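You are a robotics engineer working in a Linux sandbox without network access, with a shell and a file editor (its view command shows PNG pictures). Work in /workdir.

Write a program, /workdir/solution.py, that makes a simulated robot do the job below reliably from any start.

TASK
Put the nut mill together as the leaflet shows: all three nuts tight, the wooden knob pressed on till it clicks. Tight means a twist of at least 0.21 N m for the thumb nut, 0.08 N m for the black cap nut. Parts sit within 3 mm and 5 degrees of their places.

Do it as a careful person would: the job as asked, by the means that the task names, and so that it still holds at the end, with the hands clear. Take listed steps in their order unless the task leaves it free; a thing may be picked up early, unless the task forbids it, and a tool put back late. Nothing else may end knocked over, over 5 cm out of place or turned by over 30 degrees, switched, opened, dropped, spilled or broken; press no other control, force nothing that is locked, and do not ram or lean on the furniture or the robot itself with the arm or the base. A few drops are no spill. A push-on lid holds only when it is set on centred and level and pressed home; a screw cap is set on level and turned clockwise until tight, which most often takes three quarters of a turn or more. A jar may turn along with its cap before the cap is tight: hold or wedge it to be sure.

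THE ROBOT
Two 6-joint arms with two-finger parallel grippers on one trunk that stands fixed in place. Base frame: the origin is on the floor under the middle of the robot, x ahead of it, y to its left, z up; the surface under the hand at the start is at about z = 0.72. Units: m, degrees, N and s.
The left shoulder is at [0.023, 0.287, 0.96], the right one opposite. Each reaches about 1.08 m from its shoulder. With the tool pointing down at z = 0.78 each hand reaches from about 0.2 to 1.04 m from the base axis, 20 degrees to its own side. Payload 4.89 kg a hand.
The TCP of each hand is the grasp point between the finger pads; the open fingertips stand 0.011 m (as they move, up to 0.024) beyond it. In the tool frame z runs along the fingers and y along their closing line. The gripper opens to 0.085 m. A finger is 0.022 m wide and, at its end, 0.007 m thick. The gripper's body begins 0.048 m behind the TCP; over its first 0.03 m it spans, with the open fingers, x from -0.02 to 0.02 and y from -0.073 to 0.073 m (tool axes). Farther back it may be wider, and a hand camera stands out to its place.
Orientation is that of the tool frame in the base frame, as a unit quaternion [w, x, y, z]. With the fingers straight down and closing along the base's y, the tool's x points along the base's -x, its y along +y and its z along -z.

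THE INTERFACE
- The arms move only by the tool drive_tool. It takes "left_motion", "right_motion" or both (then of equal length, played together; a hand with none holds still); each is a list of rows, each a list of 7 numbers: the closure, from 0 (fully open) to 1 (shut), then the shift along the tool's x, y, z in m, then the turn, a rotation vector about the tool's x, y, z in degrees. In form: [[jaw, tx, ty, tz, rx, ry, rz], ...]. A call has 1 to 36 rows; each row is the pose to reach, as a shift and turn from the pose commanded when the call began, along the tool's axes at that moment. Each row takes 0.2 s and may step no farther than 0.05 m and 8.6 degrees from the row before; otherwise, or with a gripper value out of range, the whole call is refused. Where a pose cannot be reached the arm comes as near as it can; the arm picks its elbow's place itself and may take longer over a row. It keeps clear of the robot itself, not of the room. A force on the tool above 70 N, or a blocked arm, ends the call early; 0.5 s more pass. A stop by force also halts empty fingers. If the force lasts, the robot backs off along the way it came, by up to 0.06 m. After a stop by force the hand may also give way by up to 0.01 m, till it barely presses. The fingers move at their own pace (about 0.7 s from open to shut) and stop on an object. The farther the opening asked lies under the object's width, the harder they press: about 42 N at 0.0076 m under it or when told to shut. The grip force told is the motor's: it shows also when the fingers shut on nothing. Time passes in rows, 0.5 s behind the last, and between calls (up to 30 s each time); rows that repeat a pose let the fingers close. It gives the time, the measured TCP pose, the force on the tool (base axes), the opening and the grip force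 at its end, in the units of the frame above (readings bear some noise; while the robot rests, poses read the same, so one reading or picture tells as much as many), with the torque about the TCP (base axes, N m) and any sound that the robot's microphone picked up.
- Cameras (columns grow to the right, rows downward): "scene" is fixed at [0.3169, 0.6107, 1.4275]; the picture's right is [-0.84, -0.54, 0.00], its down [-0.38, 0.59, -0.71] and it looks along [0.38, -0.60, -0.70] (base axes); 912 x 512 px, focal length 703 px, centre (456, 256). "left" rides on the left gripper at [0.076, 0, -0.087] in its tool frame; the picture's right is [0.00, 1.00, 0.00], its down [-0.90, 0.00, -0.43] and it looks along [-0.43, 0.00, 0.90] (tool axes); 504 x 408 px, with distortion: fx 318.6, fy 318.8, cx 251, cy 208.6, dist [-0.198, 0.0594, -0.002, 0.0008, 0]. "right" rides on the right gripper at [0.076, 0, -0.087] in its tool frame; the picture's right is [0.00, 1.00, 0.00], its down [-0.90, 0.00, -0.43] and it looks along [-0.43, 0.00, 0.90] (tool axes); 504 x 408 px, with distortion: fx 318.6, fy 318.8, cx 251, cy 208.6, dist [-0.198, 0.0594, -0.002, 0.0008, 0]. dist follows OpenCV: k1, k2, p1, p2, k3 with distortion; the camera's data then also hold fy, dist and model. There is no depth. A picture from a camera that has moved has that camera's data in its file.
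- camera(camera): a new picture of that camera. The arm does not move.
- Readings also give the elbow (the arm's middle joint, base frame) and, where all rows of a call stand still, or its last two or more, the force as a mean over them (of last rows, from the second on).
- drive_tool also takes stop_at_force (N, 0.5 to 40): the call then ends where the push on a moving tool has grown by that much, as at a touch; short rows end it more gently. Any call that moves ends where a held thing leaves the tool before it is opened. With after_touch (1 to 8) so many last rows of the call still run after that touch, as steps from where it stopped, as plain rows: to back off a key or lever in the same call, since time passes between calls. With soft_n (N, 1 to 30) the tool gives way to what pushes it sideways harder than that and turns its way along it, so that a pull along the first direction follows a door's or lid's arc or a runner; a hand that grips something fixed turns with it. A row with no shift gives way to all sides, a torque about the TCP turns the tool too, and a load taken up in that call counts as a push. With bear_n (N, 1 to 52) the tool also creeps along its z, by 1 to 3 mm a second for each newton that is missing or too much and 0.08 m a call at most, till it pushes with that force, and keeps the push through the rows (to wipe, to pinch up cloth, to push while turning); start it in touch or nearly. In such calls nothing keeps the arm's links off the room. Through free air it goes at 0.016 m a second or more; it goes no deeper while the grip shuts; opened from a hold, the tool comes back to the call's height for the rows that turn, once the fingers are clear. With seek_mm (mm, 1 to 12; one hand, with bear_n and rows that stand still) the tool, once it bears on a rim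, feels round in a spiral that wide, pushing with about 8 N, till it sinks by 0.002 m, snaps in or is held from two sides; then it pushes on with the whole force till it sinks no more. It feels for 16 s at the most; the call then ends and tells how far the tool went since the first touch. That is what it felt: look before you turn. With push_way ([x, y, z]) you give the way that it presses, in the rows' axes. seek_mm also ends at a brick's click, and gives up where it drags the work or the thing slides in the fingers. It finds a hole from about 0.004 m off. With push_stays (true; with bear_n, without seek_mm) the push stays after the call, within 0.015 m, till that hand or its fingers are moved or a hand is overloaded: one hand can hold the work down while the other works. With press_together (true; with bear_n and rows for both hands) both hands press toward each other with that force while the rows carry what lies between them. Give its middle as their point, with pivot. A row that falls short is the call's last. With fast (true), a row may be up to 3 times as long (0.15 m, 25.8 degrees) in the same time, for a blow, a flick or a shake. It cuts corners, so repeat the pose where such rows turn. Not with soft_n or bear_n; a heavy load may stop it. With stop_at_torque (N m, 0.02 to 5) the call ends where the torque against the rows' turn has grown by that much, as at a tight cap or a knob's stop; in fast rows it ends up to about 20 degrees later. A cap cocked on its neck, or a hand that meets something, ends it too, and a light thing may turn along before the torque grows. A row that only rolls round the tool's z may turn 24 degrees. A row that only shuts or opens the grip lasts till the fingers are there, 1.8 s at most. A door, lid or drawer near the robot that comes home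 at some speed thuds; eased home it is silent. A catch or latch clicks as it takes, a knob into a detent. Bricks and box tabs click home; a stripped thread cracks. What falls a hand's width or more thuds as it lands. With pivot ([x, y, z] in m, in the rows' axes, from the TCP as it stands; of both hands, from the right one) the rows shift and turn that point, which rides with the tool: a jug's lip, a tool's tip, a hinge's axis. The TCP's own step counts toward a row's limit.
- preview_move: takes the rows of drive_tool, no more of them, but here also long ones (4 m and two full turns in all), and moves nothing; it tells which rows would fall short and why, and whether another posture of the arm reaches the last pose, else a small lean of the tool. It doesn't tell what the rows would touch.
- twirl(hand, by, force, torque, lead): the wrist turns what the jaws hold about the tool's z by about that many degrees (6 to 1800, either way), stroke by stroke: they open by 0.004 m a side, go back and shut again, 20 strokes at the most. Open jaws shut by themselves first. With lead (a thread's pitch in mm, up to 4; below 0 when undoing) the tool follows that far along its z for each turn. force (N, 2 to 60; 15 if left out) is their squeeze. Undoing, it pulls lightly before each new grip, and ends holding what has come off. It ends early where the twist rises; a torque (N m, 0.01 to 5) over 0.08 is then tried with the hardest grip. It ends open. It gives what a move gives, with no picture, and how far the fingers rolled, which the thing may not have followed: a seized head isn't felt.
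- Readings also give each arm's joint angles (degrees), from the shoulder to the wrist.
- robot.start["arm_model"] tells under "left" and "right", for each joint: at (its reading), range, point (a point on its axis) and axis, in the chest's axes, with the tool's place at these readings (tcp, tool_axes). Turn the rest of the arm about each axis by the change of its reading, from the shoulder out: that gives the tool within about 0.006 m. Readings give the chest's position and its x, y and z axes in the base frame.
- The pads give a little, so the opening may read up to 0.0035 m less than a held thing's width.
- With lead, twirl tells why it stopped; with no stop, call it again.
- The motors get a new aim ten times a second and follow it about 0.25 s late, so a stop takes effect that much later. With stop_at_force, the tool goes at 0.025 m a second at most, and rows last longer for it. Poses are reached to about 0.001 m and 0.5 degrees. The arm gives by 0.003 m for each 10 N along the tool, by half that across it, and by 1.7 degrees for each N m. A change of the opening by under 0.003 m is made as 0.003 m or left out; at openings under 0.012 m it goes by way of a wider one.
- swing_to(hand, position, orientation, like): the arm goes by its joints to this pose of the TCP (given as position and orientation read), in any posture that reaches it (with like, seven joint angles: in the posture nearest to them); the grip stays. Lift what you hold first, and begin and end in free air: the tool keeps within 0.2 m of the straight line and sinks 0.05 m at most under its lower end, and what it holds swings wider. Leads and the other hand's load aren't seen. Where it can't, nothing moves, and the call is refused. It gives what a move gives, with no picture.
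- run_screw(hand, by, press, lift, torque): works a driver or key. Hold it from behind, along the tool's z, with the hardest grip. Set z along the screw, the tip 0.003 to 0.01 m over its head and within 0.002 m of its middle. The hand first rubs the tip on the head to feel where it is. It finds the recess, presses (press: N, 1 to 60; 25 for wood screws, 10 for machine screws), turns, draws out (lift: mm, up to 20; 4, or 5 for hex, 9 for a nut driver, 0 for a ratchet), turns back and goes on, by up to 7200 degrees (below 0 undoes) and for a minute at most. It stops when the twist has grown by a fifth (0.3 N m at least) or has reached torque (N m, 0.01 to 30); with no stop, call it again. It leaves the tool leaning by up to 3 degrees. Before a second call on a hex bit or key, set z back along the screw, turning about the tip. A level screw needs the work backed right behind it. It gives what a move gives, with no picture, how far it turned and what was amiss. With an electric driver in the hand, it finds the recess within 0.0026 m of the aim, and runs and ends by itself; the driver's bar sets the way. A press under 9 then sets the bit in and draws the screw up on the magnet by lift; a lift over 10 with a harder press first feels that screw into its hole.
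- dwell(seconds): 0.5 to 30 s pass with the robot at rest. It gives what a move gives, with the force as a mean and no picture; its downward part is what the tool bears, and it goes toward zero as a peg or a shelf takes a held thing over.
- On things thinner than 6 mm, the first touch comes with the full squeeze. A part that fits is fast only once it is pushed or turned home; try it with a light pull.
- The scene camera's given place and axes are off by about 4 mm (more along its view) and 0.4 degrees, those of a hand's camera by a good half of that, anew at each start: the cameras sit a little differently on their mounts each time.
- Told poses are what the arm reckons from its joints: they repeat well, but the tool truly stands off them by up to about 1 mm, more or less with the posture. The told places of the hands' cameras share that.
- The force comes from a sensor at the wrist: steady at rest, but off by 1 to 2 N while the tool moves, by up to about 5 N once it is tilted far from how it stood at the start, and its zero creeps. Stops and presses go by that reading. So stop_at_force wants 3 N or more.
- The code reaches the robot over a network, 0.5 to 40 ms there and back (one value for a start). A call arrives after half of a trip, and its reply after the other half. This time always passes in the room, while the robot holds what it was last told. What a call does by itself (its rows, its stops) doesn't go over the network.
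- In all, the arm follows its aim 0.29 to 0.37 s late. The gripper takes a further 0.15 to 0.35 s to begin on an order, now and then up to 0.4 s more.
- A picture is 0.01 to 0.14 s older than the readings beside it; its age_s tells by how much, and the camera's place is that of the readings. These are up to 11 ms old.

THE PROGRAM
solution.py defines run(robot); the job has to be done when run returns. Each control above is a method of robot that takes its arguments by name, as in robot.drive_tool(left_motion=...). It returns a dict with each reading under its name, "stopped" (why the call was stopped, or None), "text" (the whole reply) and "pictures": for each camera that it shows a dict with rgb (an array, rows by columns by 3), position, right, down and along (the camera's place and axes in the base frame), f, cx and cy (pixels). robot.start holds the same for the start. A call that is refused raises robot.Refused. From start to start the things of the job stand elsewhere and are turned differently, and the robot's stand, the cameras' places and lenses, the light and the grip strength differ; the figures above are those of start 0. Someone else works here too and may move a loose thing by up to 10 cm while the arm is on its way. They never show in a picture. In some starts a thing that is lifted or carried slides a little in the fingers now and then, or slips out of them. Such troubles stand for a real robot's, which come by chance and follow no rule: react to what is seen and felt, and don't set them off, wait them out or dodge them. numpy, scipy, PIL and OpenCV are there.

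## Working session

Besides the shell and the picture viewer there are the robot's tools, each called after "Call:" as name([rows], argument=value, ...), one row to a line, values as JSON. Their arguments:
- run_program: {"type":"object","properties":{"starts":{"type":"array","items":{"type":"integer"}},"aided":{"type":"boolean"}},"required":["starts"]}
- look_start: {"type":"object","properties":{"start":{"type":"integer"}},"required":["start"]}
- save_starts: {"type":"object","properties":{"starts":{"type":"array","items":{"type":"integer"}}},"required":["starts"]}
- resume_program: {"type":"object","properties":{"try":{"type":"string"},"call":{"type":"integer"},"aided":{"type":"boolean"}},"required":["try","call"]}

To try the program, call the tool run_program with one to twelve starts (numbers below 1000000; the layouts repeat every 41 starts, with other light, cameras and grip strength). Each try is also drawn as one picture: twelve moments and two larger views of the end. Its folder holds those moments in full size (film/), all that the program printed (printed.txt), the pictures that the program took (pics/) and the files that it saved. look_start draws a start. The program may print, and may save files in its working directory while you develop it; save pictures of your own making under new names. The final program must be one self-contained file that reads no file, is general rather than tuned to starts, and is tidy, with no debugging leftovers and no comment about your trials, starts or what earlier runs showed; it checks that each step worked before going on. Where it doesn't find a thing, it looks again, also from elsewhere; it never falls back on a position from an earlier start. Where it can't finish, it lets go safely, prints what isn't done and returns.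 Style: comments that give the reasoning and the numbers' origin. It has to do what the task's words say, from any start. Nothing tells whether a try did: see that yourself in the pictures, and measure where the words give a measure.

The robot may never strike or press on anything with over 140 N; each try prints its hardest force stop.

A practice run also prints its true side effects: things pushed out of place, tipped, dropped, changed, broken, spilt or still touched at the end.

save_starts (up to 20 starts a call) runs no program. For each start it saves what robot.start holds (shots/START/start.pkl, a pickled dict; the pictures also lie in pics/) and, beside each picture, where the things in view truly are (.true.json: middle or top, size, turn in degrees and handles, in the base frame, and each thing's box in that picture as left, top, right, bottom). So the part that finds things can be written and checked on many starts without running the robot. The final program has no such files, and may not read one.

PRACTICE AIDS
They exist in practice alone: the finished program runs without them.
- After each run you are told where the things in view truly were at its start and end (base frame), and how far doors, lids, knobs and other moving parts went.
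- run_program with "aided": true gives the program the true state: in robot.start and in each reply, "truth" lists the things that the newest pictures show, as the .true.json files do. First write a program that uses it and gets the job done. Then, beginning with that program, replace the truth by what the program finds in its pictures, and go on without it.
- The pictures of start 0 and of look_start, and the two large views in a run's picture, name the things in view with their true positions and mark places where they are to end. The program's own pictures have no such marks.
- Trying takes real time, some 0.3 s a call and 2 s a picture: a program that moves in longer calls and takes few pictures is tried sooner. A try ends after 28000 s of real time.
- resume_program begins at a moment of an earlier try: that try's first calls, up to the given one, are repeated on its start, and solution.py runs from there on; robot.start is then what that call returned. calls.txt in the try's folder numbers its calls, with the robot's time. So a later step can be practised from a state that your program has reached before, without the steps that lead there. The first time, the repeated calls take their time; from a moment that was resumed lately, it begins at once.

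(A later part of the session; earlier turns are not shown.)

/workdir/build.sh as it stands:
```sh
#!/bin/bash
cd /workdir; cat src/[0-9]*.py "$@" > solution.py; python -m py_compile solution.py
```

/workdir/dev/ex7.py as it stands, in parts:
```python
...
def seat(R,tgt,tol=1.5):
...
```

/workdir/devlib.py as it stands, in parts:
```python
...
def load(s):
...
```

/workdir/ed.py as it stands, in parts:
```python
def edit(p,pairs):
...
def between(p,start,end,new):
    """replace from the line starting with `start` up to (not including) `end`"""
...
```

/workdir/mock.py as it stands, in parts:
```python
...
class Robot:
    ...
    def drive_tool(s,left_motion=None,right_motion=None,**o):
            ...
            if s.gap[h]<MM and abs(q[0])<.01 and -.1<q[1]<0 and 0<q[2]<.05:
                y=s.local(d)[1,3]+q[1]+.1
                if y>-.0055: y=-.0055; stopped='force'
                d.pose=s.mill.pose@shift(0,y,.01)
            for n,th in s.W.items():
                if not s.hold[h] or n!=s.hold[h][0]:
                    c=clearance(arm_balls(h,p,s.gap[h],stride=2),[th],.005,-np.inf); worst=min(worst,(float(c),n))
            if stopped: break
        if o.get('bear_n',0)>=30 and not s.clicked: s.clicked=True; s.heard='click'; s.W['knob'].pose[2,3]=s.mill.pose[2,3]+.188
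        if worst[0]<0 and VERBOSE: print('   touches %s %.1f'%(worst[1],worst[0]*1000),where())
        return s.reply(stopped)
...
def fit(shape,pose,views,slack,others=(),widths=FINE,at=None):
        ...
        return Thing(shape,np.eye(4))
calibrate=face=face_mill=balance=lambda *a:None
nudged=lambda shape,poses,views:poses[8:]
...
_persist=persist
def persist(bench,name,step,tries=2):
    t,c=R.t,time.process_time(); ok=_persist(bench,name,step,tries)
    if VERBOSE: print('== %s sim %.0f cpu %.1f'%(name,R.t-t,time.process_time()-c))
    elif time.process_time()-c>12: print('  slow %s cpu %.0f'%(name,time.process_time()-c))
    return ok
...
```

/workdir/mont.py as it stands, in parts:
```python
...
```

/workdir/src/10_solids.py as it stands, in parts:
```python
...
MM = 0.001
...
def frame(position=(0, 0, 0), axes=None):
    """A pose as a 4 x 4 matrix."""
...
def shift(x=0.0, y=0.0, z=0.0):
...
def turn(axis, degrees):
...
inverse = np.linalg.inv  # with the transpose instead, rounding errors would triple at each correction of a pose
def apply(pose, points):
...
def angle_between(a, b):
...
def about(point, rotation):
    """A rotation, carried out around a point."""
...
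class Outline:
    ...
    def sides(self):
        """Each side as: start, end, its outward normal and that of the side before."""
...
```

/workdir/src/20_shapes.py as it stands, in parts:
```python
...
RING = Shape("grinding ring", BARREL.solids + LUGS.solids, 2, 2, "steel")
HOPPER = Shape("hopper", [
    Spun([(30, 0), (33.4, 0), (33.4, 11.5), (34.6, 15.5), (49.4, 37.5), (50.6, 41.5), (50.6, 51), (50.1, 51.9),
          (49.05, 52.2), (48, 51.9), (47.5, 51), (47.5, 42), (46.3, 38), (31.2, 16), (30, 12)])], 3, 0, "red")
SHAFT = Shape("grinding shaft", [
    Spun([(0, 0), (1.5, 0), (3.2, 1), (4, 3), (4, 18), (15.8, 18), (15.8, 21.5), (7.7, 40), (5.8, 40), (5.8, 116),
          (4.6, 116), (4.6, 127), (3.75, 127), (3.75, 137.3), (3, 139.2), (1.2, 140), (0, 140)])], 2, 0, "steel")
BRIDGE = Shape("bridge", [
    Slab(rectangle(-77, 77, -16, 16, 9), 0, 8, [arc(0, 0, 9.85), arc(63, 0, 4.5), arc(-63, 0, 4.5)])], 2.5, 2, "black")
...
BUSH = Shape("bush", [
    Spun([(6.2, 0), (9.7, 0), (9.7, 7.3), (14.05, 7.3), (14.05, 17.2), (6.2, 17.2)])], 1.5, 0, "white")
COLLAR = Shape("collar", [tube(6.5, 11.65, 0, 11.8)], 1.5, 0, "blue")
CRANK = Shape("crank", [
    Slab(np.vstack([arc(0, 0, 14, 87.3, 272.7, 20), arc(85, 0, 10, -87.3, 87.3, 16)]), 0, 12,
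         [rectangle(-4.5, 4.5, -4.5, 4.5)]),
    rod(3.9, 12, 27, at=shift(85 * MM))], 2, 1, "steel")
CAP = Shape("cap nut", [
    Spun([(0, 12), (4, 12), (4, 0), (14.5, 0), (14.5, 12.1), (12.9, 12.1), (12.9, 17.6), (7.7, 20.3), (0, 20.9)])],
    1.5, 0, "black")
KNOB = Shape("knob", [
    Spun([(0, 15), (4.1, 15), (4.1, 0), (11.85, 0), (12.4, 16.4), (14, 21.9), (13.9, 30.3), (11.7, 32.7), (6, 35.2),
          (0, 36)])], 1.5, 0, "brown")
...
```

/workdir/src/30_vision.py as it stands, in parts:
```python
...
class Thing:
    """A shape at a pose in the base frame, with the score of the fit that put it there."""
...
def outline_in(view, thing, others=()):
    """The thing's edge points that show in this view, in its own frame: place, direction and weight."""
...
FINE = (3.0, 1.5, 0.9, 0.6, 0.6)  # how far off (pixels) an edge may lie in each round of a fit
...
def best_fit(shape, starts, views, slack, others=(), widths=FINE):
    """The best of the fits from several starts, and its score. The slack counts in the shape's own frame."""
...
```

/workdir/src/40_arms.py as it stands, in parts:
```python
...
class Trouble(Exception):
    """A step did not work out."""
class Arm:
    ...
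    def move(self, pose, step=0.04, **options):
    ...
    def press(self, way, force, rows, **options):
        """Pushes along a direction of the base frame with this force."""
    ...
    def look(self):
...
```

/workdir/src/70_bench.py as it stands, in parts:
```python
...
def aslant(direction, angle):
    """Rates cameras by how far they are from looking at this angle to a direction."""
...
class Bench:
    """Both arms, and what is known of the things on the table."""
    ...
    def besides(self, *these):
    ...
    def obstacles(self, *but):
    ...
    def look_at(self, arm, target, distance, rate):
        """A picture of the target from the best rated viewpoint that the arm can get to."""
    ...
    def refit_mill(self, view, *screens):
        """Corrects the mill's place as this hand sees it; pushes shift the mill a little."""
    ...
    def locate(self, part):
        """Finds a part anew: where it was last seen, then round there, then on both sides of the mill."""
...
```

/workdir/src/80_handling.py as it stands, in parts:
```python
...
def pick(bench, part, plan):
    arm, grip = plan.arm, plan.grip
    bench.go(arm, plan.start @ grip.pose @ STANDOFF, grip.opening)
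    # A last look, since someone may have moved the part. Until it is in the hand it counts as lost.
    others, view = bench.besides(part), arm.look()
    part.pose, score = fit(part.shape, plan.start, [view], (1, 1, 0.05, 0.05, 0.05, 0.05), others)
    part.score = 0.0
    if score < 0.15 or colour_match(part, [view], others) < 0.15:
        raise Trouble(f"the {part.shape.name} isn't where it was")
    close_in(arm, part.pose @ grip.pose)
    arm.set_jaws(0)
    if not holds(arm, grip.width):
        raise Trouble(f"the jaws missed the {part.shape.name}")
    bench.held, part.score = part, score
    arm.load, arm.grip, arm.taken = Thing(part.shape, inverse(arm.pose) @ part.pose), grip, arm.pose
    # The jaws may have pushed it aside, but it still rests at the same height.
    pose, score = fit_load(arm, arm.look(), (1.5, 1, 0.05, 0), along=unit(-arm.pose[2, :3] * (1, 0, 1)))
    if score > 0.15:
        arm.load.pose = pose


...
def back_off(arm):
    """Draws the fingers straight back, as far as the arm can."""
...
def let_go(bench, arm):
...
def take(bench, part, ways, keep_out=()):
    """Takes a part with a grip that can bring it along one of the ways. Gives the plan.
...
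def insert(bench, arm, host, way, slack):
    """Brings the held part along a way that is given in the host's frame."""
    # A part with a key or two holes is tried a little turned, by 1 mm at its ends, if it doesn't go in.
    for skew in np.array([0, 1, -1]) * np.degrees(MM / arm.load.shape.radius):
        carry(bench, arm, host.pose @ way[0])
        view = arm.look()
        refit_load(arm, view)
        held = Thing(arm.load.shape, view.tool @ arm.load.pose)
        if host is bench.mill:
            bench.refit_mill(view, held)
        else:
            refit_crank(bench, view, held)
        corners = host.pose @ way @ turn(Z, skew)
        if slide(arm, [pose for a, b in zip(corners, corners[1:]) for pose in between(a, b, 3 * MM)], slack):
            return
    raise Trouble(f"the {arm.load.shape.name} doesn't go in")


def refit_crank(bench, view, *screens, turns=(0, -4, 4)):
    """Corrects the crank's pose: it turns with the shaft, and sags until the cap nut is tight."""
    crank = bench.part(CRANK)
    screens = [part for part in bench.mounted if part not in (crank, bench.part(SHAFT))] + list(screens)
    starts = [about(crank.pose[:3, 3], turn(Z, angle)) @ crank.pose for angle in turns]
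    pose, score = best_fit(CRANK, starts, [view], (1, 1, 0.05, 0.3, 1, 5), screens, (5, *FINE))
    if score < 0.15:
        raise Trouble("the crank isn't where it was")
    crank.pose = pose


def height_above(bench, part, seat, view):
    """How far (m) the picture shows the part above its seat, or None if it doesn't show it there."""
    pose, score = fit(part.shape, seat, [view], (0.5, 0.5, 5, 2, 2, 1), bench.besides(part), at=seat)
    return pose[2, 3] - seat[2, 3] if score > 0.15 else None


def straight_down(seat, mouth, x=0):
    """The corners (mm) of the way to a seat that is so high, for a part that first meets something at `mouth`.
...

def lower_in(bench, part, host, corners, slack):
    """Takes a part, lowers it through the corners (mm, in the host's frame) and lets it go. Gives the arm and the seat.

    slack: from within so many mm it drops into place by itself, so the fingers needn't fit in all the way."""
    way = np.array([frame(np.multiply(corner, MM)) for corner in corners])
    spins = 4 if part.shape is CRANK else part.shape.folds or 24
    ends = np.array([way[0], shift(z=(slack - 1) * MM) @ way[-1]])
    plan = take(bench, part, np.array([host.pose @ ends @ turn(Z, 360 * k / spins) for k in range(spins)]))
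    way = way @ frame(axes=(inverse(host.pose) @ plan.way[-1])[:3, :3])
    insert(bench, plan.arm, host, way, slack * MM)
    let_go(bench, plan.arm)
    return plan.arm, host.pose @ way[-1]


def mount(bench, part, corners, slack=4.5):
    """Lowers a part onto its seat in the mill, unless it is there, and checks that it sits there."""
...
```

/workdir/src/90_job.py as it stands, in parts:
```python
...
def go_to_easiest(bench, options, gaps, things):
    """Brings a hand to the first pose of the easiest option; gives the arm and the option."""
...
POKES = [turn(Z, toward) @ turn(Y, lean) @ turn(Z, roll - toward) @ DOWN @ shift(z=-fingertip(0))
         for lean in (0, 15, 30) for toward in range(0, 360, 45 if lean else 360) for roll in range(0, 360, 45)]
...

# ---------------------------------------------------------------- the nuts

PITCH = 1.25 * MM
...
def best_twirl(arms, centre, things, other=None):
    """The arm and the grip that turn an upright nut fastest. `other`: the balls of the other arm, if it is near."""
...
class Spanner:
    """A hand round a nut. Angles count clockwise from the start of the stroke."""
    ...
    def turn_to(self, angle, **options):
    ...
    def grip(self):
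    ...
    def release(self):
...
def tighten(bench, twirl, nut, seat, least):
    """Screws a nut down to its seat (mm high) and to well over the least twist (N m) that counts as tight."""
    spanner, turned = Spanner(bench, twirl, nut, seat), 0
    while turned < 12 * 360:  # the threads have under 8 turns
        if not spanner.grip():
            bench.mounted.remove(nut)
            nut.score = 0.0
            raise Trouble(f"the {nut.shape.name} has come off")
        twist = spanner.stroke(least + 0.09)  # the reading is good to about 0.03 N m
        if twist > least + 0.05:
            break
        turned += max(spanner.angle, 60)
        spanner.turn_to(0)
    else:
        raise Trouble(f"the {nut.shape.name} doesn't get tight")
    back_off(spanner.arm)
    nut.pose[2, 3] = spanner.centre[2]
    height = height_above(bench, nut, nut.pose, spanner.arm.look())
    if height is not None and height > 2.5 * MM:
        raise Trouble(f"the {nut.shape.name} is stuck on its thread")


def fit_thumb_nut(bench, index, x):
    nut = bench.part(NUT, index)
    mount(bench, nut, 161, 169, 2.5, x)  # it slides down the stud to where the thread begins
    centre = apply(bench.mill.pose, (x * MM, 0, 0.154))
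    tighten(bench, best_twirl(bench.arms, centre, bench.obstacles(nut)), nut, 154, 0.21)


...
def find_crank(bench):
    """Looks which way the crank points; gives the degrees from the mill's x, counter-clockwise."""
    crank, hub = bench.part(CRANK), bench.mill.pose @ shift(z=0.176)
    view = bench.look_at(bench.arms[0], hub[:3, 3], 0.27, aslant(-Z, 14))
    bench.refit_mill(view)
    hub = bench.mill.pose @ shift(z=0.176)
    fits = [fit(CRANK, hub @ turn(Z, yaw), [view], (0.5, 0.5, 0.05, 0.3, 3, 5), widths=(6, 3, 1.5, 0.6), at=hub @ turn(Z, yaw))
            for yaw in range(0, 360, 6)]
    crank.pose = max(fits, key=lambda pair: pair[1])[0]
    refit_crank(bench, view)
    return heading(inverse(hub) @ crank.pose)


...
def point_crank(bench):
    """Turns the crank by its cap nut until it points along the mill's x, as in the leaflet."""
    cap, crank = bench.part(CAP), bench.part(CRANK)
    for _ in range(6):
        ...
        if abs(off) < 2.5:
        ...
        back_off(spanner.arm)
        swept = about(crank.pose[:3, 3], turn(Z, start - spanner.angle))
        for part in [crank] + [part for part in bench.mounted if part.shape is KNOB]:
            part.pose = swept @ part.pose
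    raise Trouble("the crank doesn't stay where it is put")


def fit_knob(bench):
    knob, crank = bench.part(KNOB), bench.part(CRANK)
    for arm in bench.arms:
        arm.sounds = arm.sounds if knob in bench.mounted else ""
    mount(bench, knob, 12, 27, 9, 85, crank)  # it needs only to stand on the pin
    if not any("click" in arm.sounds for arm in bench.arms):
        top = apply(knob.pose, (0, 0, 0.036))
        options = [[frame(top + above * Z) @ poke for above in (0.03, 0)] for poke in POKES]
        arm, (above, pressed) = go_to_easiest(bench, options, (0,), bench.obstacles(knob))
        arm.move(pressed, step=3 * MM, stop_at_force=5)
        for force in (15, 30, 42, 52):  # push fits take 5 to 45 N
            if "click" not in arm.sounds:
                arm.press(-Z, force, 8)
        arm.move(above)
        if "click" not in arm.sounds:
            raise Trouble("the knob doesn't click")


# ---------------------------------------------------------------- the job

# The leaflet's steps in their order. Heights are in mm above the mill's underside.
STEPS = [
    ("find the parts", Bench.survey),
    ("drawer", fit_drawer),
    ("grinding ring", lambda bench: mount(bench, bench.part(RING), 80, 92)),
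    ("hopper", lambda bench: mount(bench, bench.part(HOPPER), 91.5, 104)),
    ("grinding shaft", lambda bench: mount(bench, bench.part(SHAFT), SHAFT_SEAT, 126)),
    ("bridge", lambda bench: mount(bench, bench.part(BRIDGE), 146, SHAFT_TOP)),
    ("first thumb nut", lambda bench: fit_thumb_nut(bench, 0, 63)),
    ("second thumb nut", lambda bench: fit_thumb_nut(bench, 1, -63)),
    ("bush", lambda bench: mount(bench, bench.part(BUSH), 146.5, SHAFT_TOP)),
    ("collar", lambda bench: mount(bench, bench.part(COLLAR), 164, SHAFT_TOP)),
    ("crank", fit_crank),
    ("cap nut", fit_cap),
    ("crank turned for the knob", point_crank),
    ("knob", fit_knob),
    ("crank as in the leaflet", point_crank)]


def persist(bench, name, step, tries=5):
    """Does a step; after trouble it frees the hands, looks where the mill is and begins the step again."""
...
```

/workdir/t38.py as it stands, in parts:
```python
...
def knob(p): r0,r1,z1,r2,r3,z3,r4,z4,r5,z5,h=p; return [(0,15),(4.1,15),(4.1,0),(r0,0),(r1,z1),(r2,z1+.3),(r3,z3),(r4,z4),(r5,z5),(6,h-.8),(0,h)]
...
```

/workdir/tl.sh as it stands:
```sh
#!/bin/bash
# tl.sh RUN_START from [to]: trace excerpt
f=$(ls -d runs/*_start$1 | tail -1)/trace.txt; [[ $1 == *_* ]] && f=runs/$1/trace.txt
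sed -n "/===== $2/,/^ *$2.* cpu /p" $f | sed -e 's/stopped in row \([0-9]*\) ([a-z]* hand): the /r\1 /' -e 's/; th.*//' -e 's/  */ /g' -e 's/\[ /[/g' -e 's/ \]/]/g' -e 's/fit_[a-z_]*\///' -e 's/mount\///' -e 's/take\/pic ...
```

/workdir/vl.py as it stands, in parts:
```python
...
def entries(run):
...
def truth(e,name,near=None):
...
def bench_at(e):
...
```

```bash
cd /workdir && cat t40.py; python t40.py 2>&1 | tail -30; ./tl.sh 56 knob 200 | tail -60
```

```text
from vl import *
for s in (56,57,65,67):
    E=entries(s); print(s); last=None
    for e in E:
        c=truth(e,'crank'); m=truth(e,'mill body')
        if c and c['centre'][2]>.85 and not e['load'] or (c and e['load'] and e['load'][0]=='knob' and e['where'].endswith('insert')):
            M=e['things'][0][1]; o=M[:3,3]
            row=''
            for n in('crank','grinding shaft','cap nut','bridge','bush','collar','knob'):
                t=truth(e,n)
                if t and t['centre'][2]>.8: row+=' %s %s t%s'%(n[-5:],np.round((np.array(t['centre'])-(np.r_[m['centre'][:2],.72] if m else o))*1000).astype(int),t.get('tilt'))
            row+=' yaw %s/%s'%(c.get('yaw'),m and m.get('yaw'))
            if row!=last: print('  ',e['n'],e['where'].split('/')[0][:9],e['where'].split('/')[-1][:9],row)
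            last=row
print(E[-1]['truth'][0])
   87 fit_cap mount  crank [  0  42 186] t6 shaft [  0   0 131] t0 p nut [  0   0 207] t0 ridge [  1  -1 150] t0 bush [  0   0 155] t0 ollar [  0   0 170] t180 yaw 90.0/-91.0
   90 fit_cap tighten  crank [-36  19 188] t2 shaft [  0   0 131] t0 p nut [  0   0 199] t0 ridge [  1  -1 150] t0 bush [  1   0 155] t0 ollar [  1   0 170] t179 yaw 152.0/-91.0
   93 point_cra look_at  crank [ -3 -41 188] t2 shaft [  0   0 131] t0 p nut [  0  -1 199] t0 ridge [  1  -1 150] t0 bush [  1   0 155] t0 ollar [  1  -1 170] t178 yaw -94.0/-91.0
   95 point_cra look_at  crank [ -1 -41 188] t2 shaft [  0   0 131] t0 p nut [  0  -1 199] t0 ridge [  1  -1 150] t0 bush [  0  -1 155] t0 ollar [  0  -1 170] t178 yaw -91.0/-91.0
   100 fit_knob insert  crank [ -1 -41 188] t2 shaft [  0   0 131] t0 p nut [  0  -1 199] t0 ridge [  1  -1 150] t0 bush [  0  -1 155] t0 ollar [  0  -1 170] t178 knob [ -2 -86 243] t4 yaw -91.0/-91.0
   101 fit_knob mount  crank [  2 -43 188] t3 shaft [  0  -1 131] t1 p nut [  0  -3 199] t1 ridge [  1  -1 150] t0 bush [  0  -2 155] t0 ollar [  0  -2 170] t179 knob [  5 -88 203] t3 yaw -86.0/-91.0
   107 fit_knob insert  crank [  2 -43 188] t3 shaft [  0  -1 131] t1 p nut [  0  -3 199] t1 ridge [  1  -1 150] t0 bush [  0  -2 155] t0 ollar [  0  -2 170] t179 knob [ -2 -87 244] t5 yaw -86.0/-91.0
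   108 fit_knob mount  crank [  2 -44 188] t3 shaft [  0  -1 131] t1 p nut [  1  -3 199] t1 ridge [  1  -1 150] t0 bush [  0  -2 155] t0 ollar [  1  -2 170] t179 knob [  4 -89 203] t3 yaw -87.0/-91.0
   109 check_mil look_at  crank [  2 -43 188] t3 shaft [  0  -1 131] t1 p nut [  1  -3 199] t1 ridge [  1  -1 150] t0 bush [  1  -2 155] t0 ollar [  1  -2 170] t180 knob [  4 -89 202] t3 yaw -88.0/-91.0
57
   81 fit_crank mount  crank [  2 -42 186] t6 shaft [  1   0 131] t0 ridge [  0   0 150] t0 bush [  1   0 155] t0 ollar [  1   0 170] t3 yaw -89.0/-89.0
   87 fit_cap mount  crank [  2 -42 186] t6 shaft [  1  -1 131] t0 p nut [  1  -1 207] t0 ridge [  0   0 150] t0 bush [  1   0 155] t0 ollar [  1   0 170] t1 yaw -89.0/-89.0
   90 fit_cap tighten  crank [-42  -3 188] t3 shaft [  0   0 131] t1 p nut [ -1   1 199] t1 ridge [  0   0 150] t0 bush [  0   0 155] t0 ollar [  0   1 170] t0 yaw -175.0/-89.0
   94 fit_cap tighten  crank [-33  27 188] t3 shaft [  0   0 131] t1 p nut [ -1   1 199] t1 ridge [  0   0 150] t0 bush [  0   1 155] t0 ollar [  0   1 170] t0 yaw 141.0/-89.0
   98 fit_cap tighten  crank [-38 -18 188] t3 shaft [  0  -1 131] t1 p nut [ -1  -2 199] t1 ridge [  0   0 150] t0 bush [  0  -1 155] t0 ollar [  0  -1 170] t1 yaw -157.0/-89.0
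   101 point_cra look_at  crank [ -3 -42 188] t3 shaft [  1  -1 131] t1 p nut [  1  -2 199] t1 ridge [  0   0 150] t0 bush [  1  -1 155] t0 ollar [  1  -1 170] t0 yaw -95.0/-89.0
   103 point_cra look_at  crank [  1 -42 188] t2 shaft [  0  -1 131] t0 p nut [  0  -1 199] t0 ridge [  0   0 150] t0 bush [  0  -1 155] t0 ollar [  0  -1 170] t2 yaw -89.0/-89.0
65
   132 fit_crank mount  crank [ 43   0 186] t6 shaft [  1   0 131] t1 ridge [  0   0 150] t0 bush [  1   0 155] t1 ollar [  1   0 170] t1 yaw -1.0/-91.0
   138 fit_cap mount  crank [ 42   1 186] t6 shaft [  1   0 131] t1 p nut [  1   0 207] t1 ridge [  0   0 150] t0 bush [  0   0 155] t0 ollar [  1   0 170] t0 yaw 2.0/-91.0
   141 fit_cap tighten  crank [-23  34 188] t2 shaft [  0   0 131] t0 p nut [  0   0 199] t0 ridge [  0   0 150] t0 bush [  0   0 155] t0 ollar [  0   0 170] t1 yaw 125.0/-91.0
   144 point_cra look_at  crank [ -5 -41 188] t2 shaft [  0   0 131] t0 p nut [ -1  -1 199] t0 ridge [  0   0 150] t0 bush [  0   0 155] t0 ollar [  0   0 170] t2 yaw -95.0/-91.0
   146 point_cra look_at  crank [ -1 -41 188] t2 shaft [  0   0 131] t1 p nut [ -1  -1 199] t1 ridge [  0   0 150] t0 bush [  0   0 155] t0 ollar [  0   0 170] t1 yaw -91.0/-91.0
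67
   89 fit_crank mount  crank [ -4 -43 186] t6 shaft [  0  -1 131] t1 ridge [ -1   0 150] t0 bush [  0  -1 155] t0 ollar [  0  -1 170] t0 yaw -94.0/-94.0
   95 fit_cap mount  crank [ -4 -42 187] t5 shaft [ -1   0 131] t0 p nut [ -1  -1 207] t0 ridge [ -1   0 150] t0 bush [ -1   0 155] t0 ollar [ -1   0 170] t0 yaw -94.0/-94.0
   98 fit_cap tighten  crank [-40  12 188] t3 shaft [ -1   0 131] t1 p nut [ -2   1 199] t1 ridge [ -1   0 150] t0 bush [ -1   0 155] t0 ollar [ -1   0 170] t2 yaw 163.0/-94.0
   101 point_cra look_at  crank [ -8 -40 188] t2 shaft [  0   0 131] t0 p nut [  0   0 199] t0 ridge [ -1   0 150] t0 bush [ -1   0 155] t0 ollar [  0  -1 170] t0 yaw -101.0/-94.0
   103 point_cra look_at  crank [ -4 -41 188] t2 shaft [  0   0 131] t0 p nut [ -1   0 199] t0 ridge [ -1   0 150] t0 bush [ -1   0 155] t0 ollar [  0  -1 170] t0 yaw -94.0/-94.0
{'name': 'mill body', 'centre': [0.794, -0.126, 0.805], 'size': [0.19, 0.15, 0.17], 'yaw': -94.0, 'tilt': 0, 'foot_top_z': [0.72, 0.89]}
1012.2 r [247. -14.4 36.] off [0.3 -0.2 0.] 0.2d F [-0.9 -0.3 0.2] Mz -0.01 gap 27.7 pick/set_jaws 
 fit knob refit_load [99] score 0.30 moved [-0.1 -0.3 -0.1] 0.0d ERR [-1. -0.5 -1.] tilt 80/83
 fit knob refit_load [99] score 0.40 moved [-0.1 0.2 -1.5] 3.7d ERR [-0.1 -0.8 -4.7] tilt 76/83
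1018.7 r [74.4 -0.7 262.8] off [-0.6 0.2 -0.6] 0.4d F [3.2 -1.4 2.3] Mz -0.29 gap 27.7 insert/carry/go 
 fit knob refit_load [100] score 0.11 moved [0.2 -0. 0.] 0.0d ERR [-0. -0.7 0.1] tilt 1/4
 fit knob refit_load [100] score 0.17 moved [0.8 0.6 -0.7] 1.7d ERR [-1.2 -1.4 -3.6] tilt 23/4
 fit crank refit_crank [100] score 0.60 moved [0.2 0.2 -0.2] 0.3d ERR [0.3 0.2 1.] tilt 2/2
1022.0 r [74.4 -0.5 236.] off [-0.2 -0.9 14.] 0.3d F [3.2 -1. 2.1] Mz -0.29 gap 27.7 insert/slide STOP r12 force on the tool 
1040.0 r [75.8 6.2 221.1] off [6.7 -1.6 -14.9] 1.6d F [1.9 -4.1 10.1] Mz -0.16 gap 27.7 insert/slide/press {'the right tool went since the first touch': '[0.0058, -0.0018, -0.0043]'}
1040.9 r [76. 6. 221.4] off [-0.2 -0.2 -0.6] 0.2d F [3.2 -6. 9.9] Mz -0.26 gap 27.7 insert/slide 
1043.0 r [76.3 5.8 222.6] off [-0.4 -0.4 0.6] 0.3d F [3.2 -1.2 1.3] Mz -0.29 gap 40.3 let_go/set_jaws 
1044.4 r [33.8 5.3 261.8] off [-0.7 1. -3.9] 0.7d F [3.1 -0.9 0.9] Mz -0.28 gap 40.3 let_go/back_off 
 fit knob height_above [101] score 0.05 moved [-0.2 -0.3 1.4] 0.9d ERR [-6.7 2. 2.6] tilt 2/3
TROUBLE the knob doesn't sit right mount
1045.9 r [2.4 5. 295.5] off [-0.5 1.2 -1.1] 0.3d F [2.5 -1.3 2.3] Mz -0.22 gap 40.3 recover/back_off 
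1048.6 r [-72.3 -4.3 294.] off [0.2 -0.1 -0.7] 0.3d F [-0.1 -0.8 0.3] Mz 0.03 gap 40.3 check_mill/look_at 
1050.3 r [-72.4 -4.3 293.9] off [0.1 0. -0.4] 0.2d F [0.4 -0.7 0.5] Mz 0.02 gap 85.1 check_mill/look_at/set_jaws 
 fit mill body refit_mill [102] score 0.34 moved [-0. 0.2 0.] 0.2d ERR [0.6 -0.1 0.1] tilt 0/0
1052.5 r [81.5 2.7 282.4] off [0.2 -0.3 -0.3] 0.1d F [0. -0.3 0.6] Mz 0.00 gap 85.1 closely 
1055.2 r [135.4 -25.2 260.7] off [-0.1 0.7 0.2] 0.3d F [-0.7 0.2 -1.5] Mz -0.09 gap 85.1 closely 
 settle knob [103, 104] score 0.43 [88.7 6.2 202.] ERR [0.1 -0.7 -0.1] tilt 0/3
 settle knob [103, 104] score 0.43 [88.7 6.2 202.] ERR [0.1 -0.7 -0.1] tilt 0/3
 PLAN knob right cost 0.5/0.4 width 28 lean 0 -> 2 grip [-0. 0. 40.9]
1062.8 r [89.4 6.7 284.7] off [0.3 -0.5 -0.2] 0.3d F [-0.2 0. 0.9] Mz -0.03 gap 40.3 pick/go 
 fit knob pick [105] score 0.41 moved [0.1 -0.1 -0.] 0.0d ERR [0.2 -0.8 -0.1] tilt 0/3
1066.1 r [88.6 6.5 224.8] off [0.1 0.3 -0.1] 0.3d F [0.4 -0.2 1.1] Mz 0.00 gap 40.3 pick/close_in 
1067.5 r [88.6 6.8 225.1] off [0.4 0.3 0.2] 0.2d F [0.2 -0.1 0.9] Mz -0.02 gap 27.7 pick/set_jaws 
 fit knob refit_load [106] score 0.20 moved [0.3 0.4 0.] 0.0d ERR [0.5 -0.4 -0.1] tilt 0/3
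 fit knob refit_load [106] score 0.24 moved [0.1 0. 0.] 2.5d ERR [1.8 0.9 -1.4] tilt 2/3
1069.0 r [87.9 0.2 265.5] off [0.1 -0.2 0.1] 0.2d F [0.4 -0.1 -0.2] Mz -0.01 gap 27.7 insert/carry/go 
 fit knob refit_load [107] score 0.26 moved [-0.1 0.5 0.7] 0.0d ERR [0.9 0.6 0.1] tilt 2/5
 fit knob refit_load [107] score 0.28 moved [0.5 -0.2 0.1] 3.0d ERR [4. 1.7 -1.9] tilt 11/5
 fit crank refit_crank [107] score 0.29 moved [2.6 -0. 0.] 3.5d ERR [-0.1 2.4 1.1] tilt 2/3
1072.4 r [88.2 5.8 238.2] off [0.3 -1.5 14.5] 0.1d F [0.4 -1.2 3.1] Mz -0.01 gap 27.7 insert/slide STOP r13 force on the tool 
1082.5 r [90.9 5.6 223.4] off [-0.2 -2.7 -14.8] 1.5d F [0.4 0.3 2.1] Mz -0.01 gap 27.7 insert/slide/press STOP stopped in row 3 (right hand): it sank and bears again, or is held from two sides
1083.4 r [90.3 5.7 223.6] off [0.1 0.6 0.] 0.3d F [-0.1 0.7 3.5] Mz -0.01 gap 27.7 insert/slide 
1084.6 r [91. 5.7 222.3] off [0.1 -0.1 -1.3] 0.3d F [0.6 -0.3 0.3] Mz 0.00 gap 39.9 let_go/set_jaws 
1086.1 r [93.2 6.2 281.9] off [0.2 -0.3 -1.] 0.1d F [0.2 -0.4 0.] Mz -0.01 gap 39.9 let_go/back_off 
 fit knob height_above [108] score 0.35 moved [2.2 -1.9 -4.8] 8.7d ERR [2.3 1.6 -3.5] tilt 10/3
1088.7 r [86.3 5.3 275.1] off [0. -0. -0.5] 0.4d F [0.5 -0.5 1.] Mz -0.02 gap 0.0 go_to_easiest 
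1091.3 r [86.1 5.4 245.3] off [0.1 0.1 -0.3] 0.4d F [0.4 0.2 0.3] Mz -0.01 gap 0.0 fit_knob 
1093.6 r [85.9 5.9 240.3] off [0.6 0.3 -5.3] 0.4d F [0.3 -0.9 14.4] Mz 0.02 gap 0.0 press 
1095.8 r [87.4 7.1 238.7] off [1.2 -1.5 -1.6] 0.5d F [1.6 -3.7 26.9] Mz 0.03 gap 0.0 press {'heard': 'snap'}
1098.1 r [88.2 7. 238.8] off [-0.1 -0.8 0.1] 0.4d F [0.7 -8.6 36.1] Mz 0.02 gap 0.0 press 
1100.3 r [88.4 7.3 238.6] off [0.3 -0.2 -0.2] 0.3d F [0. -6.9 51.1] Mz 0.04 gap 0.0 press 
1101.2 r [84.5 3.4 246.2] off [-1.8 1.8 -29.4] 1.2d F [0.1 -0.6 0.] Mz -0.01 gap 0.0 fit_knob 
TROUBLE the knob doesn't click fit_knob
1102.9 r [84.3 5.2 307.2] off [0.1 1.3 -13.7] 0.8d F [0.6 -0.4 0.6] Mz 0.01 gap 0.0 recover/back_off 
1104.5 r [-0.5 -72.2 288.4] off [0.1 0.2 -6.4] 0.3d F [0.1 -0.1 0.1] Mz -0.01 gap 0.0 check_mill/look_at 
1106.4 r [-0.4 -72. 288.3] off [0.1 -0. -3.3] 0.2d F [0.3 0.1 -0.3] Mz 0.00 gap 85.1 check_mill/look_at/set_jaws 
 fit mill body refit_mill [109] score 0.44 moved [0.2 -0.1 0.1] 0.4d ERR [0.8 -0.2 0.2] tilt 0/0
1109.5 r [85.2 4.9 273.6] off [-0.4 1.1 -2.] 0.1d F [0. -0.4 0.4] Mz -0.02 gap 0.0 go_to_easiest 
1112.2 r [85.5 5.3 244.4] off [0. 0.7 -1.2] 0.2d F [0.1 -0.7 -0.1] Mz 0.00 gap 0.0 fit_knob 
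1114.5 r [86.8 6. 240.1] off [0.7 -0.6 -5.5] 0.3d F [-0.1 -2.9 15.] Mz 0.04 gap 0.0 press 
1116.7 r [87.9 7.1 238.7] off [1.1 -1.1 -1.4] 0.5d F [-0.3 -4.8 30.7] Mz 0.03 gap 0.0 press 
1119.0 r [88. 7.4 238.6] off [0.3 -0.1 -0.1] 0.4d F [0.5 -6.4 42.6] Mz 0.01 gap 0.0 press 
1121.3 r [87.9 7.5 238.5] off [0.1 0. -0.1] 0.1d F [0.2 -6.5 52.3] Mz 0.02 gap 0.0 press 
1122.1 r [84.1 3.2 247.3] off [-2. 2.2 -28.3] 1.2d F [1. -0.4 0.] Mz 0.00 gap 0.0 fit_knob 
TROUBLE the knob doesn't click fit_knob
 knob cpu 8 rss 401 mounts 
```

```bash
cd /workdir && cat ed.py && git -C /workdir status 2>/dev/null | head -3; grep -n "SHAFT_TOP\|SHAFT_SEAT" src/*.py | head -20
```

```text
def edit(p,pairs):
    s=open(p).read()
    for a,b in pairs:
        assert s.count(a)==1,(s.count(a),a)
        s=s.replace(a,b)
    open(p,'w').write(s)
def between(p,start,end,new):
    """replace from the line starting with `start` up to (not including) `end`"""
    s=open(p).read(); assert s.count(start)==1,(s.count(start),start)
    i=s.index(start); j=s.index(end,i+1) if end else len(s)
    open(p,'w').write(s[:i]+new+s[j:])
src/90_job.py:217:    mount(bench, bench.part(CRANK), 176, SHAFT_TOP)
src/90_job.py:255:    mount(bench, cap, 196, SHAFT_TOP, 2.5)
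src/90_job.py:311:    ("grinding shaft", lambda bench: mount(bench, bench.part(SHAFT), SHAFT_SEAT, 126)),
src/90_job.py:312:    ("bridge", lambda bench: mount(bench, bench.part(BRIDGE), 146, SHAFT_TOP)),
src/90_job.py:315:    ("bush", lambda bench: mount(bench, bench.part(BUSH), 146.5, SHAFT_TOP)),
src/90_job.py:316:    ("collar", lambda bench: mount(bench, bench.part(COLLAR), 164, SHAFT_TOP)),
```

```bash
cd /workdir && cat > e1.py <<'EOF'
from ed import *
H='src/80_handling.py'; J='src/90_job.py'
edit(H,[
("""    bench.held, part.score = part, score
""","""    bench.held, part.score = part, score
    for each in bench.arms:
        each.sounds = ""
"""),
("""        held = Thing(arm.load.shape, view.tool @ arm.load.pose)
        if host is bench.mill:
            bench.refit_mill(view, held)
        else:
            refit_crank(bench, view, held)
""","""        refit_host(bench, host, view, Thing(arm.load.shape, view.tool @ arm.load.pose))
"""),
])
between(H,"def refit_crank(","def height_above(",'''KNOB_SEAT = 85, 0, 12  # mm in the crank's frame


def place_crank(bench, pose):
    bench.part(CRANK).pose = pose
    if bench.part(KNOB) in bench.mounted:
        bench.part(KNOB).pose = pose @ frame(np.multiply(KNOB_SEAT, MM))


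def refit_host(bench, host, view, *screens):
    """Corrects the pose of the mill, or that of the crank: it turns with the shaft, and sags by a few degrees."""
    if host is bench.mill:
        return bench.refit_mill(view, *screens)
    screens = [part for part in bench.mounted if part not in (host, bench.part(SHAFT))] + list(screens)
    starts = [about(host.pose[:3, 3], turn(Z, angle)) @ host.pose for angle in (0, -4, 4, -8, 8)]
    pose, score = best_fit(CRANK, starts, [view], (1, 1, 0.05, 0.3, 1, 5), screens, (5, *FINE))
    if score < 0.15:
        raise Trouble("the crank isn't where it was")
    place_crank(bench, pose)


''')
between(H,"def lower_in(",None,'''def mount(bench, part, corners, slack=4.5, host=None):
    """Lowers a part through the corners (mm, in the frame of the mill or of another host) onto its seat,
    unless it is there, and checks that it sits there.

    slack: from within so many mm it drops into place by itself, so the fingers needn't fit in all the way."""
    host = host or bench.mill
    if part in bench.mounted:
        return
    bench.locate(part)
    off = apply(inverse(host.pose), part.pose[:3, 3]) / MM - corners[-1]
    if np.linalg.norm(off[:2]) > 3.5 or abs(off[2]) > 2.5:
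        way = np.array([frame(np.multiply(corner, MM)) for corner in corners])
        spins = 4 if part.shape is CRANK else part.shape.folds or 24
        ends = np.array([way[0], shift(z=(slack - 1) * MM) @ way[-1]])
        plan = take(bench, part, np.array([host.pose @ ends @ turn(Z, 360 * k / spins) for k in range(spins)]))
        way = way @ frame(axes=(inverse(host.pose) @ plan.way[-1])[:3, :3])
        insert(bench, plan.arm, host, way, slack * MM)
        let_go(bench, plan.arm)
        view = plan.arm.look()
        refit_host(bench, host, view, part)
        height = height_above(bench, part, host.pose @ way[-1], view)
        if height is None or height > max(slack, 4.5) * MM:
            raise Trouble(f"the {part.shape.name} doesn't sit right")
        part.pose = host.pose @ way[-1]
    bench.mounted.append(part)
''')
edit(J,[
("""# ---------------------------------------------------------------- the nuts
""",'''# ---------------------------------------------------------------- what goes over the shaft

SHAFT_SEAT, SHAFT_TOP = 61, 201  # heights are in mm above the mill's underside


def along_shaft(bench, follow, centre, seat):
    """The corners of a way over the shaft, which leans by up to 5 degrees until the bush holds it:
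    along its axis down to the height `follow`, then to the middle by the height `centre`, then to the seat."""
    view = bench.look_at(bench.arms[0], apply(bench.mill.pose, (0, 0, 0.17)), 0.22, aslant(-Z, 27))
    bench.refit_mill(view)
    foot = bench.mill.pose @ shift(z=SHAFT_SEAT * MM)
    starts = [foot @ turn(Z, toward) @ turn(Y, lean)
              for lean in (0, 2, 4, 6) for toward in range(0, 360, 120 // lean if lean else 360)]
    pose, score = best_fit(SHAFT, starts, [view], (1, 1, 0.01, 1.5, 1.5, 0.01), bench.besides(bench.part(SHAFT)))
    shaft = inverse(bench.mill.pose) @ (pose if score > 0.15 else foot)
    tip, lower = (apply(shaft, (0, 0, (z - SHAFT_SEAT) * MM))[:2] / MM for z in (SHAFT_TOP, follow))
    return [(*tip, SHAFT_TOP + 24), (*tip, SHAFT_TOP + 6), (*lower, follow), (0, 0, centre), (0, 0, seat)]


def fit_bridge(bench):
    mount(bench, bench.part(BRIDGE), along_shaft(bench, 174, 172, 146))  # the studs end at 169


def fit_bush(bench):
    mount(bench, bench.part(BUSH), along_shaft(bench, 170, 158, 146.5))  # the bridge's top is at 154


# ---------------------------------------------------------------- the nuts
'''),
("height > 2.5 * MM:\n        raise Trouble(f\"the {nut.shape.name} is stuck","height > 5 * MM:  # it began 7 mm or more above its seat\n        raise Trouble(f\"the {nut.shape.name} is stuck"),
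("mount(bench, nut, 161, 169, 2.5, x)","mount(bench, nut, straight_down(161, 169, x), 2.5)"),
("mount(bench, bench.part(CRANK), 176, SHAFT_TOP)","mount(bench, bench.part(CRANK), straight_down(176, SHAFT_TOP))"),
("mount(bench, cap, 196, SHAFT_TOP, 2.5)","mount(bench, cap, straight_down(196, SHAFT_TOP), 2.5)"),
("""    fits = [fit(CRANK, hub @ turn(Z, yaw), [view], (0.5, 0.5, 0.05, 0.3, 3, 5), widths=(6, 3, 1.5, 0.6), at=hub @ turn(Z, yaw))
            for yaw in range(0, 360, 6)]
    crank.pose = max(fits, key=lambda pair: pair[1])[0]
    refit_crank(bench, view)
""","""    starts = [hub @ turn(Z, yaw) for yaw in range(0, 360, 6)]
    place_crank(bench, best_fit(CRANK, starts, [view], (0.5, 0.5, 0.05, 0.3, 3, 5), widths=(6, 3, 1.5, 0.6))[0])
    refit_host(bench, crank, view)
"""),
("""        swept = about(crank.pose[:3, 3], turn(Z, start - spanner.angle))
        for part in [crank] + [part for part in bench.mounted if part.shape is KNOB]:
            part.pose = swept @ part.pose
""","""        place_crank(bench, about(crank.pose[:3, 3], turn(Z, start - spanner.angle)) @ crank.pose)
"""),
])
between(J,"def fit_knob(","def persist(",'''def fit_knob(bench):
    """The crank points along the mill's length by now, so that the push on its end lands within the base plate."""
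    def clicked():
        return any(word in arm.sounds for arm in bench.arms for word in ("click", "snap"))

    knob, (x, _, seat) = bench.part(KNOB), KNOB_SEAT
    find_crank(bench)
    mount(bench, knob, straight_down(seat, seat + 15, x), 9, bench.part(CRANK))  # it needs only to stand on the pin
    if clicked():
        return
    top = apply(knob.pose, (0, 0, 0.036))
    options = [[frame(top + above * Z) @ poke for above in (0.03, 0)] for poke in POKES]
    arm, (above, pressed) = go_to_easiest(bench, options, (0,), bench.obstacles(knob))
    arm.move(pressed, step=3 * MM, stop_at_force=5)
    for force in (12, 20, 28, 36, 44, 52):  # push fits take 5 to 45 N
        if not clicked():
            arm.press(-Z, force, 8)
    for _ in range(2):  # the first move only takes the load off the arm, which has given way
        arm.move(above)
    if not clicked():
        raise Trouble("the knob doesn't click")


def centre_shaft(bench):
    """The work on the knob levers the shaft to one side of its play. The jaws bring it back
    to the middle as they shut on the cap nut from two sides."""
    cap, crank = bench.part(CAP), bench.part(CRANK)
    spanner = Spanner(bench, best_twirl(bench.arms, cap.pose[:3, 3], bench.obstacles(cap, crank)), cap, 188, lead=0)
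    for angle in (0, 90):
        spanner.turn_to(angle)
        spanner.grip()
        spanner.release()
    back_off(spanner.arm)


# ---------------------------------------------------------------- the job

# The leaflet's steps in their order.
STEPS = [
    ("find the parts", Bench.survey),
    ("drawer", fit_drawer),
    ("grinding ring", lambda bench: mount(bench, bench.part(RING), straight_down(80, 92))),
    ("hopper", lambda bench: mount(bench, bench.part(HOPPER), straight_down(91.5, 104))),
    ("grinding shaft", lambda bench: mount(bench, bench.part(SHAFT), straight_down(SHAFT_SEAT, 126))),
    ("bridge", fit_bridge),
    ("first thumb nut", lambda bench: fit_thumb_nut(bench, 0, 63)),
    ("second thumb nut", lambda bench: fit_thumb_nut(bench, 1, -63)),
    ("bush", fit_bush),
    ("collar", lambda bench: mount(bench, bench.part(COLLAR), straight_down(164, SHAFT_TOP))),
    ("crank", fit_crank),
    ("cap nut", fit_cap),
    ("crank turned for the knob", point_crank),
    ("knob", fit_knob),
    ("shaft centred", centre_shaft),
    ("crank as in the leaflet", point_crank)]


''')
EOF
python e1.py && ./build.sh && python -c "import solution" && cp mock.py mock_old.py && sed -i "s/s.heard='click'/s.heard='snap'/; s/^calibrate=face=face_mill=balance=/calibrate=face=face_mill=face_ring=balance=/" mock.py && timeout 500 python mock.py 42 v 2>&1 | tail -70
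```

```text
== first thumb nut sim 127 cpu 8.0
   holds nut2 29.3 right lean 7
   let go nut2 [-62.996   0.001 159.   ] axis [-0.002  0.005  1.   ]
   holds nut2 29.3 right lean 0
   let go nut2 [-62.99    0.003 160.181] axis [-0.002  0.005  1.   ]
   holds nut2 29.3 right lean 0
   let go nut2 [-62.996   0.001 159.07 ] axis [-0.002  0.005  1.   ]
   holds nut2 29.3 right lean 0
   let go nut2 [-63.001  -0.001 157.959] axis [-0.002  0.005  1.   ]
   holds nut2 29.3 right lean 0
   let go nut2 [-63.006  -0.003 156.848] axis [-0.002  0.005  1.   ]
   holds nut2 29.3 right lean 0
   let go nut2 [-63.011  -0.005 155.736] axis [-0.002  0.005  1.   ]
   holds nut2 29.3 right lean 0
   let go nut2 [-63.016  -0.007 154.625] axis [-0.002  0.005  1.   ]
   holds nut2 29.3 right lean 0
   let go nut2 [-63.018  -0.008 154.292] axis [-0.002  0.005  1.   ]
== second thumb nut sim 131 cpu 8.1
   holds bush 28.1 left lean 0
   touches bridge -3.1 fit_bush/mount/insert/slide
   let go bush [ -0.002   0.001 144.5  ] axis [-0.002  0.005  1.   ]
   touches bridge -2.0 fit_bush/mount/let_go/set_jaws
== bush sim 39 cpu 7.7
   holds collar 23.3 left lean 33
   touches bush -0.3 mount/insert/slide
   let go collar [ -0.024  -0.004 162.   ] axis [-0.002  0.005  1.   ]
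== collar sim 37 cpu 5.9
   touches shaft -0.1 fit_crank/square_shaft/set_jaws
   touches shaft -0.1 fit_crank/square_shaft
   holds crank 25.1 right lean 0
   let go crank [ -0.001  -0.    174.   ] axis [-0.002  0.005  1.   ]
== crank sim 46 cpu 8.4
   holds cap 29.0 right lean 0
   let go cap [  0.004   0.013 194.001] axis [-0.002  0.005  1.   ]
   holds cap 29.0 right lean 0
   let go cap [  0.008   0.015 194.891] axis [-0.002  0.005  1.   ]
   holds cap 29.0 right lean 0
   let go cap [  0.003   0.013 193.78 ] axis [-0.002  0.005  1.   ]
   holds cap 29.0 right lean 0
   let go cap [ -0.002   0.011 192.669] axis [-0.002  0.005  1.   ]
   holds cap 29.0 right lean 0
   let go cap [ -0.007   0.009 191.558] axis [-0.002  0.005  1.   ]
   holds cap 29.0 right lean 0
   let go cap [ -0.013   0.006 190.447] axis [-0.002  0.005  1.   ]
   holds cap 29.0 right lean 0
   let go cap [ -0.018   0.004 189.336] axis [-0.002  0.005  1.   ]
   holds cap 29.0 right lean 0
   let go cap [ -0.023   0.002 188.225] axis [-0.002  0.005  1.   ]
   holds cap 29.0 right lean 0
   let go cap [ -0.024   0.002 188.002] axis [-0.002  0.005  1.   ]
== cap nut sim 157 cpu 12.7
   holds cap 29.0 right lean 0
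   let go cap [ -0.024   0.002 188.002] axis [-0.002  0.005  1.   ]
== crank turned for the knob sim 32 cpu 1.8
   holds knob 27.9 left lean 27
   let go knob [ 84.919  -0.009 185.22 ] axis [ 0.002 -0.005  1.   ]
   touches knob -6.3 fit_knob
   touches knob -6.3 fit_knob/press
   touches knob -6.3 fit_knob/press
   touches knob -6.3 fit_knob/press
   touches knob -6.3 fit_knob/press
== knob sim 56 cpu 9.3
   holds cap 29.0 right lean 0
   let go cap [ -0.024   0.002 188.002] axis [-0.002  0.005  1.   ]
   holds cap 29.0 right lean 0
   let go cap [ -0.024   0.002 188.002] axis [-0.002  0.005  1.   ]
== shaft centred sim 22 cpu 0.7
== crank as in the leaflet sim 4 cpu 0.2
The nut mill is put together.
sim 928 cpu 114 calls 387 pics 105 rss 146 ['97420', '48840', '0']
```

```bash
cd /workdir && (nohup python mock.py 47 48 52 63 > m1.log 2>&1 &) ; cat > t44.py <<'EOF'
from vl import *
for s in (60,56,57,58,61,65,66,67):
    E=entries(s); n=0
    for e in E:
        if not any(nm=='grinding shaft' and m for nm,p,m in e['things']) or e['load']: continue
        t=truth(e,'grinding shaft')
        if not t or any(nm=='bush' and m for nm,p,m in e['things']): continue
        b=bench_at(e); v=view(e)
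        if len(outline_in(v,b.part(SHAFT),b.besides(b.part(SHAFT)))[0])<40: continue
        try: b.refit_mill(v)
        except Trouble: print('mill?')
        foot = b.mill.pose @ shift(z=SHAFT_SEAT * MM); c=time.process_time()
        starts = [foot @ turn(Z, toward) @ turn(Y, lean) for lean in (0, 2, 4, 6) for toward in range(0, 360, 120 // lean if lean else 360)]
        pose, score = best_fit(SHAFT, starts, [v], (1, 1, 0.01, 1.5, 1.5, 0.01), b.besides(b.part(SHAFT)))
        print(s,e['n'],e['where'][-30:],'dist %.2f'%np.linalg.norm(v.pose[:3,3]-apply(foot,(0,0,.1))),'score %.2f'%score,'lean %.1f/%s'%(angle_between(pose[:3,2],Z),t['tilt']),'ERR',(apply(pose,SHAFT.middle)-t['centre'])*1000,'%.1fs'%(time.process_time()-c))
        n+=1
        if n>3: break
EOF
python t44.py
```

```text
60 98 check_mill/look_at dist 0.26 score 0.21 lean 5.1/5 ERR [ 0.1  1.5 -0.2] 4.6s
60 106 check_mill/look_at dist 0.26 score 0.22 lean 5.4/5 ERR [-0.5  0.1 -0. ] 4.6s
56 46 mount dist 0.17 score 0.19 lean 0.3/0 ERR [ 0.3 -0.1  0.1] 2.7s
56 53 fit_thumb_nut/tighten dist 0.20 score 0.27 lean 0.8/0 ERR [0.6 0.1 0.2] 4.1s
56 54 fit_thumb_nut/tighten dist 0.17 score 0.32 lean 0.6/0 ERR [0.6 0.1 0.3] 3.4s
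56 60 fit_thumb_nut/mount dist 0.19 score 0.23 lean 0.4/0 ERR [0.3 0.7 0.2] 2.9s
57 46 mount dist 0.17 score 0.22 lean 0.5/0 ERR [-0.5 -0.6 -0.4] 2.8s
57 52 fit_thumb_nut/mount dist 0.23 score 0.24 lean 6.5/0 ERR [ 0.4  8.4 -0.6] 3.9s
57 53 fit_thumb_nut/tighten dist 0.19 score 0.27 lean 0.7/0 ERR [-0.2  0.3 -0.2] 3.5s
57 54 fit_thumb_nut/tighten dist 0.18 score 0.30 lean 0.6/0 ERR [-0.5  0.6 -0.1] 2.8s
58 46 mount dist 0.17 score 0.23 lean 0.6/0 ERR [ 0.3 -0.   0.1] 2.0s
58 52 fit_thumb_nut/mount dist 0.20 score 0.33 lean 0.5/0 ERR [0.6 0.2 0.5] 2.3s
58 54 fit_thumb_nut/tighten dist 0.17 score 0.34 lean 0.2/0 ERR [0.6 0.7 0.4] 2.0s
58 59 check_mill/look_at dist 0.26 score 0.25 lean 0.3/0 ERR [0.8 0.8 0.3] 2.3s
65 50 mount dist 0.17 score 0.21 lean 0.1/0 ERR [ 0.  -0.3  0.7] 2.6s
65 55 check_mill/look_at dist 0.26 score 0.26 lean 1.7/0 ERR [-2.  -0.4  0.8] 4.6s
65 60 check_mill/look_at dist 0.26 score 0.28 lean 1.3/0 ERR [-1.7 -0.4  0.8] 4.5s
65 72 fit_thumb_nut/mount dist 0.20 score 0.27 lean 0.3/0 ERR [ 0.1 -0.5  0.8] 4.2s
67 46 mount dist 0.17 score 0.34 lean 1.4/0 ERR [-1.   1.4 -0.5] 2.3s
67 52 fit_thumb_nut/mount dist 0.22 score 0.26 lean 0.6/0 ERR [-0.6  0.4 -0.5] 3.8s
67 53 fit_thumb_nut/tighten dist 0.20 score 0.31 lean 0.2/0 ERR [-0.2 -0.4 -0.6] 3.2s
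67 54 fit_thumb_nut/tighten dist 0.17 score 0.37 lean 0.6/0 ERR [-0.1  0.3 -0.7] 2.5s
```

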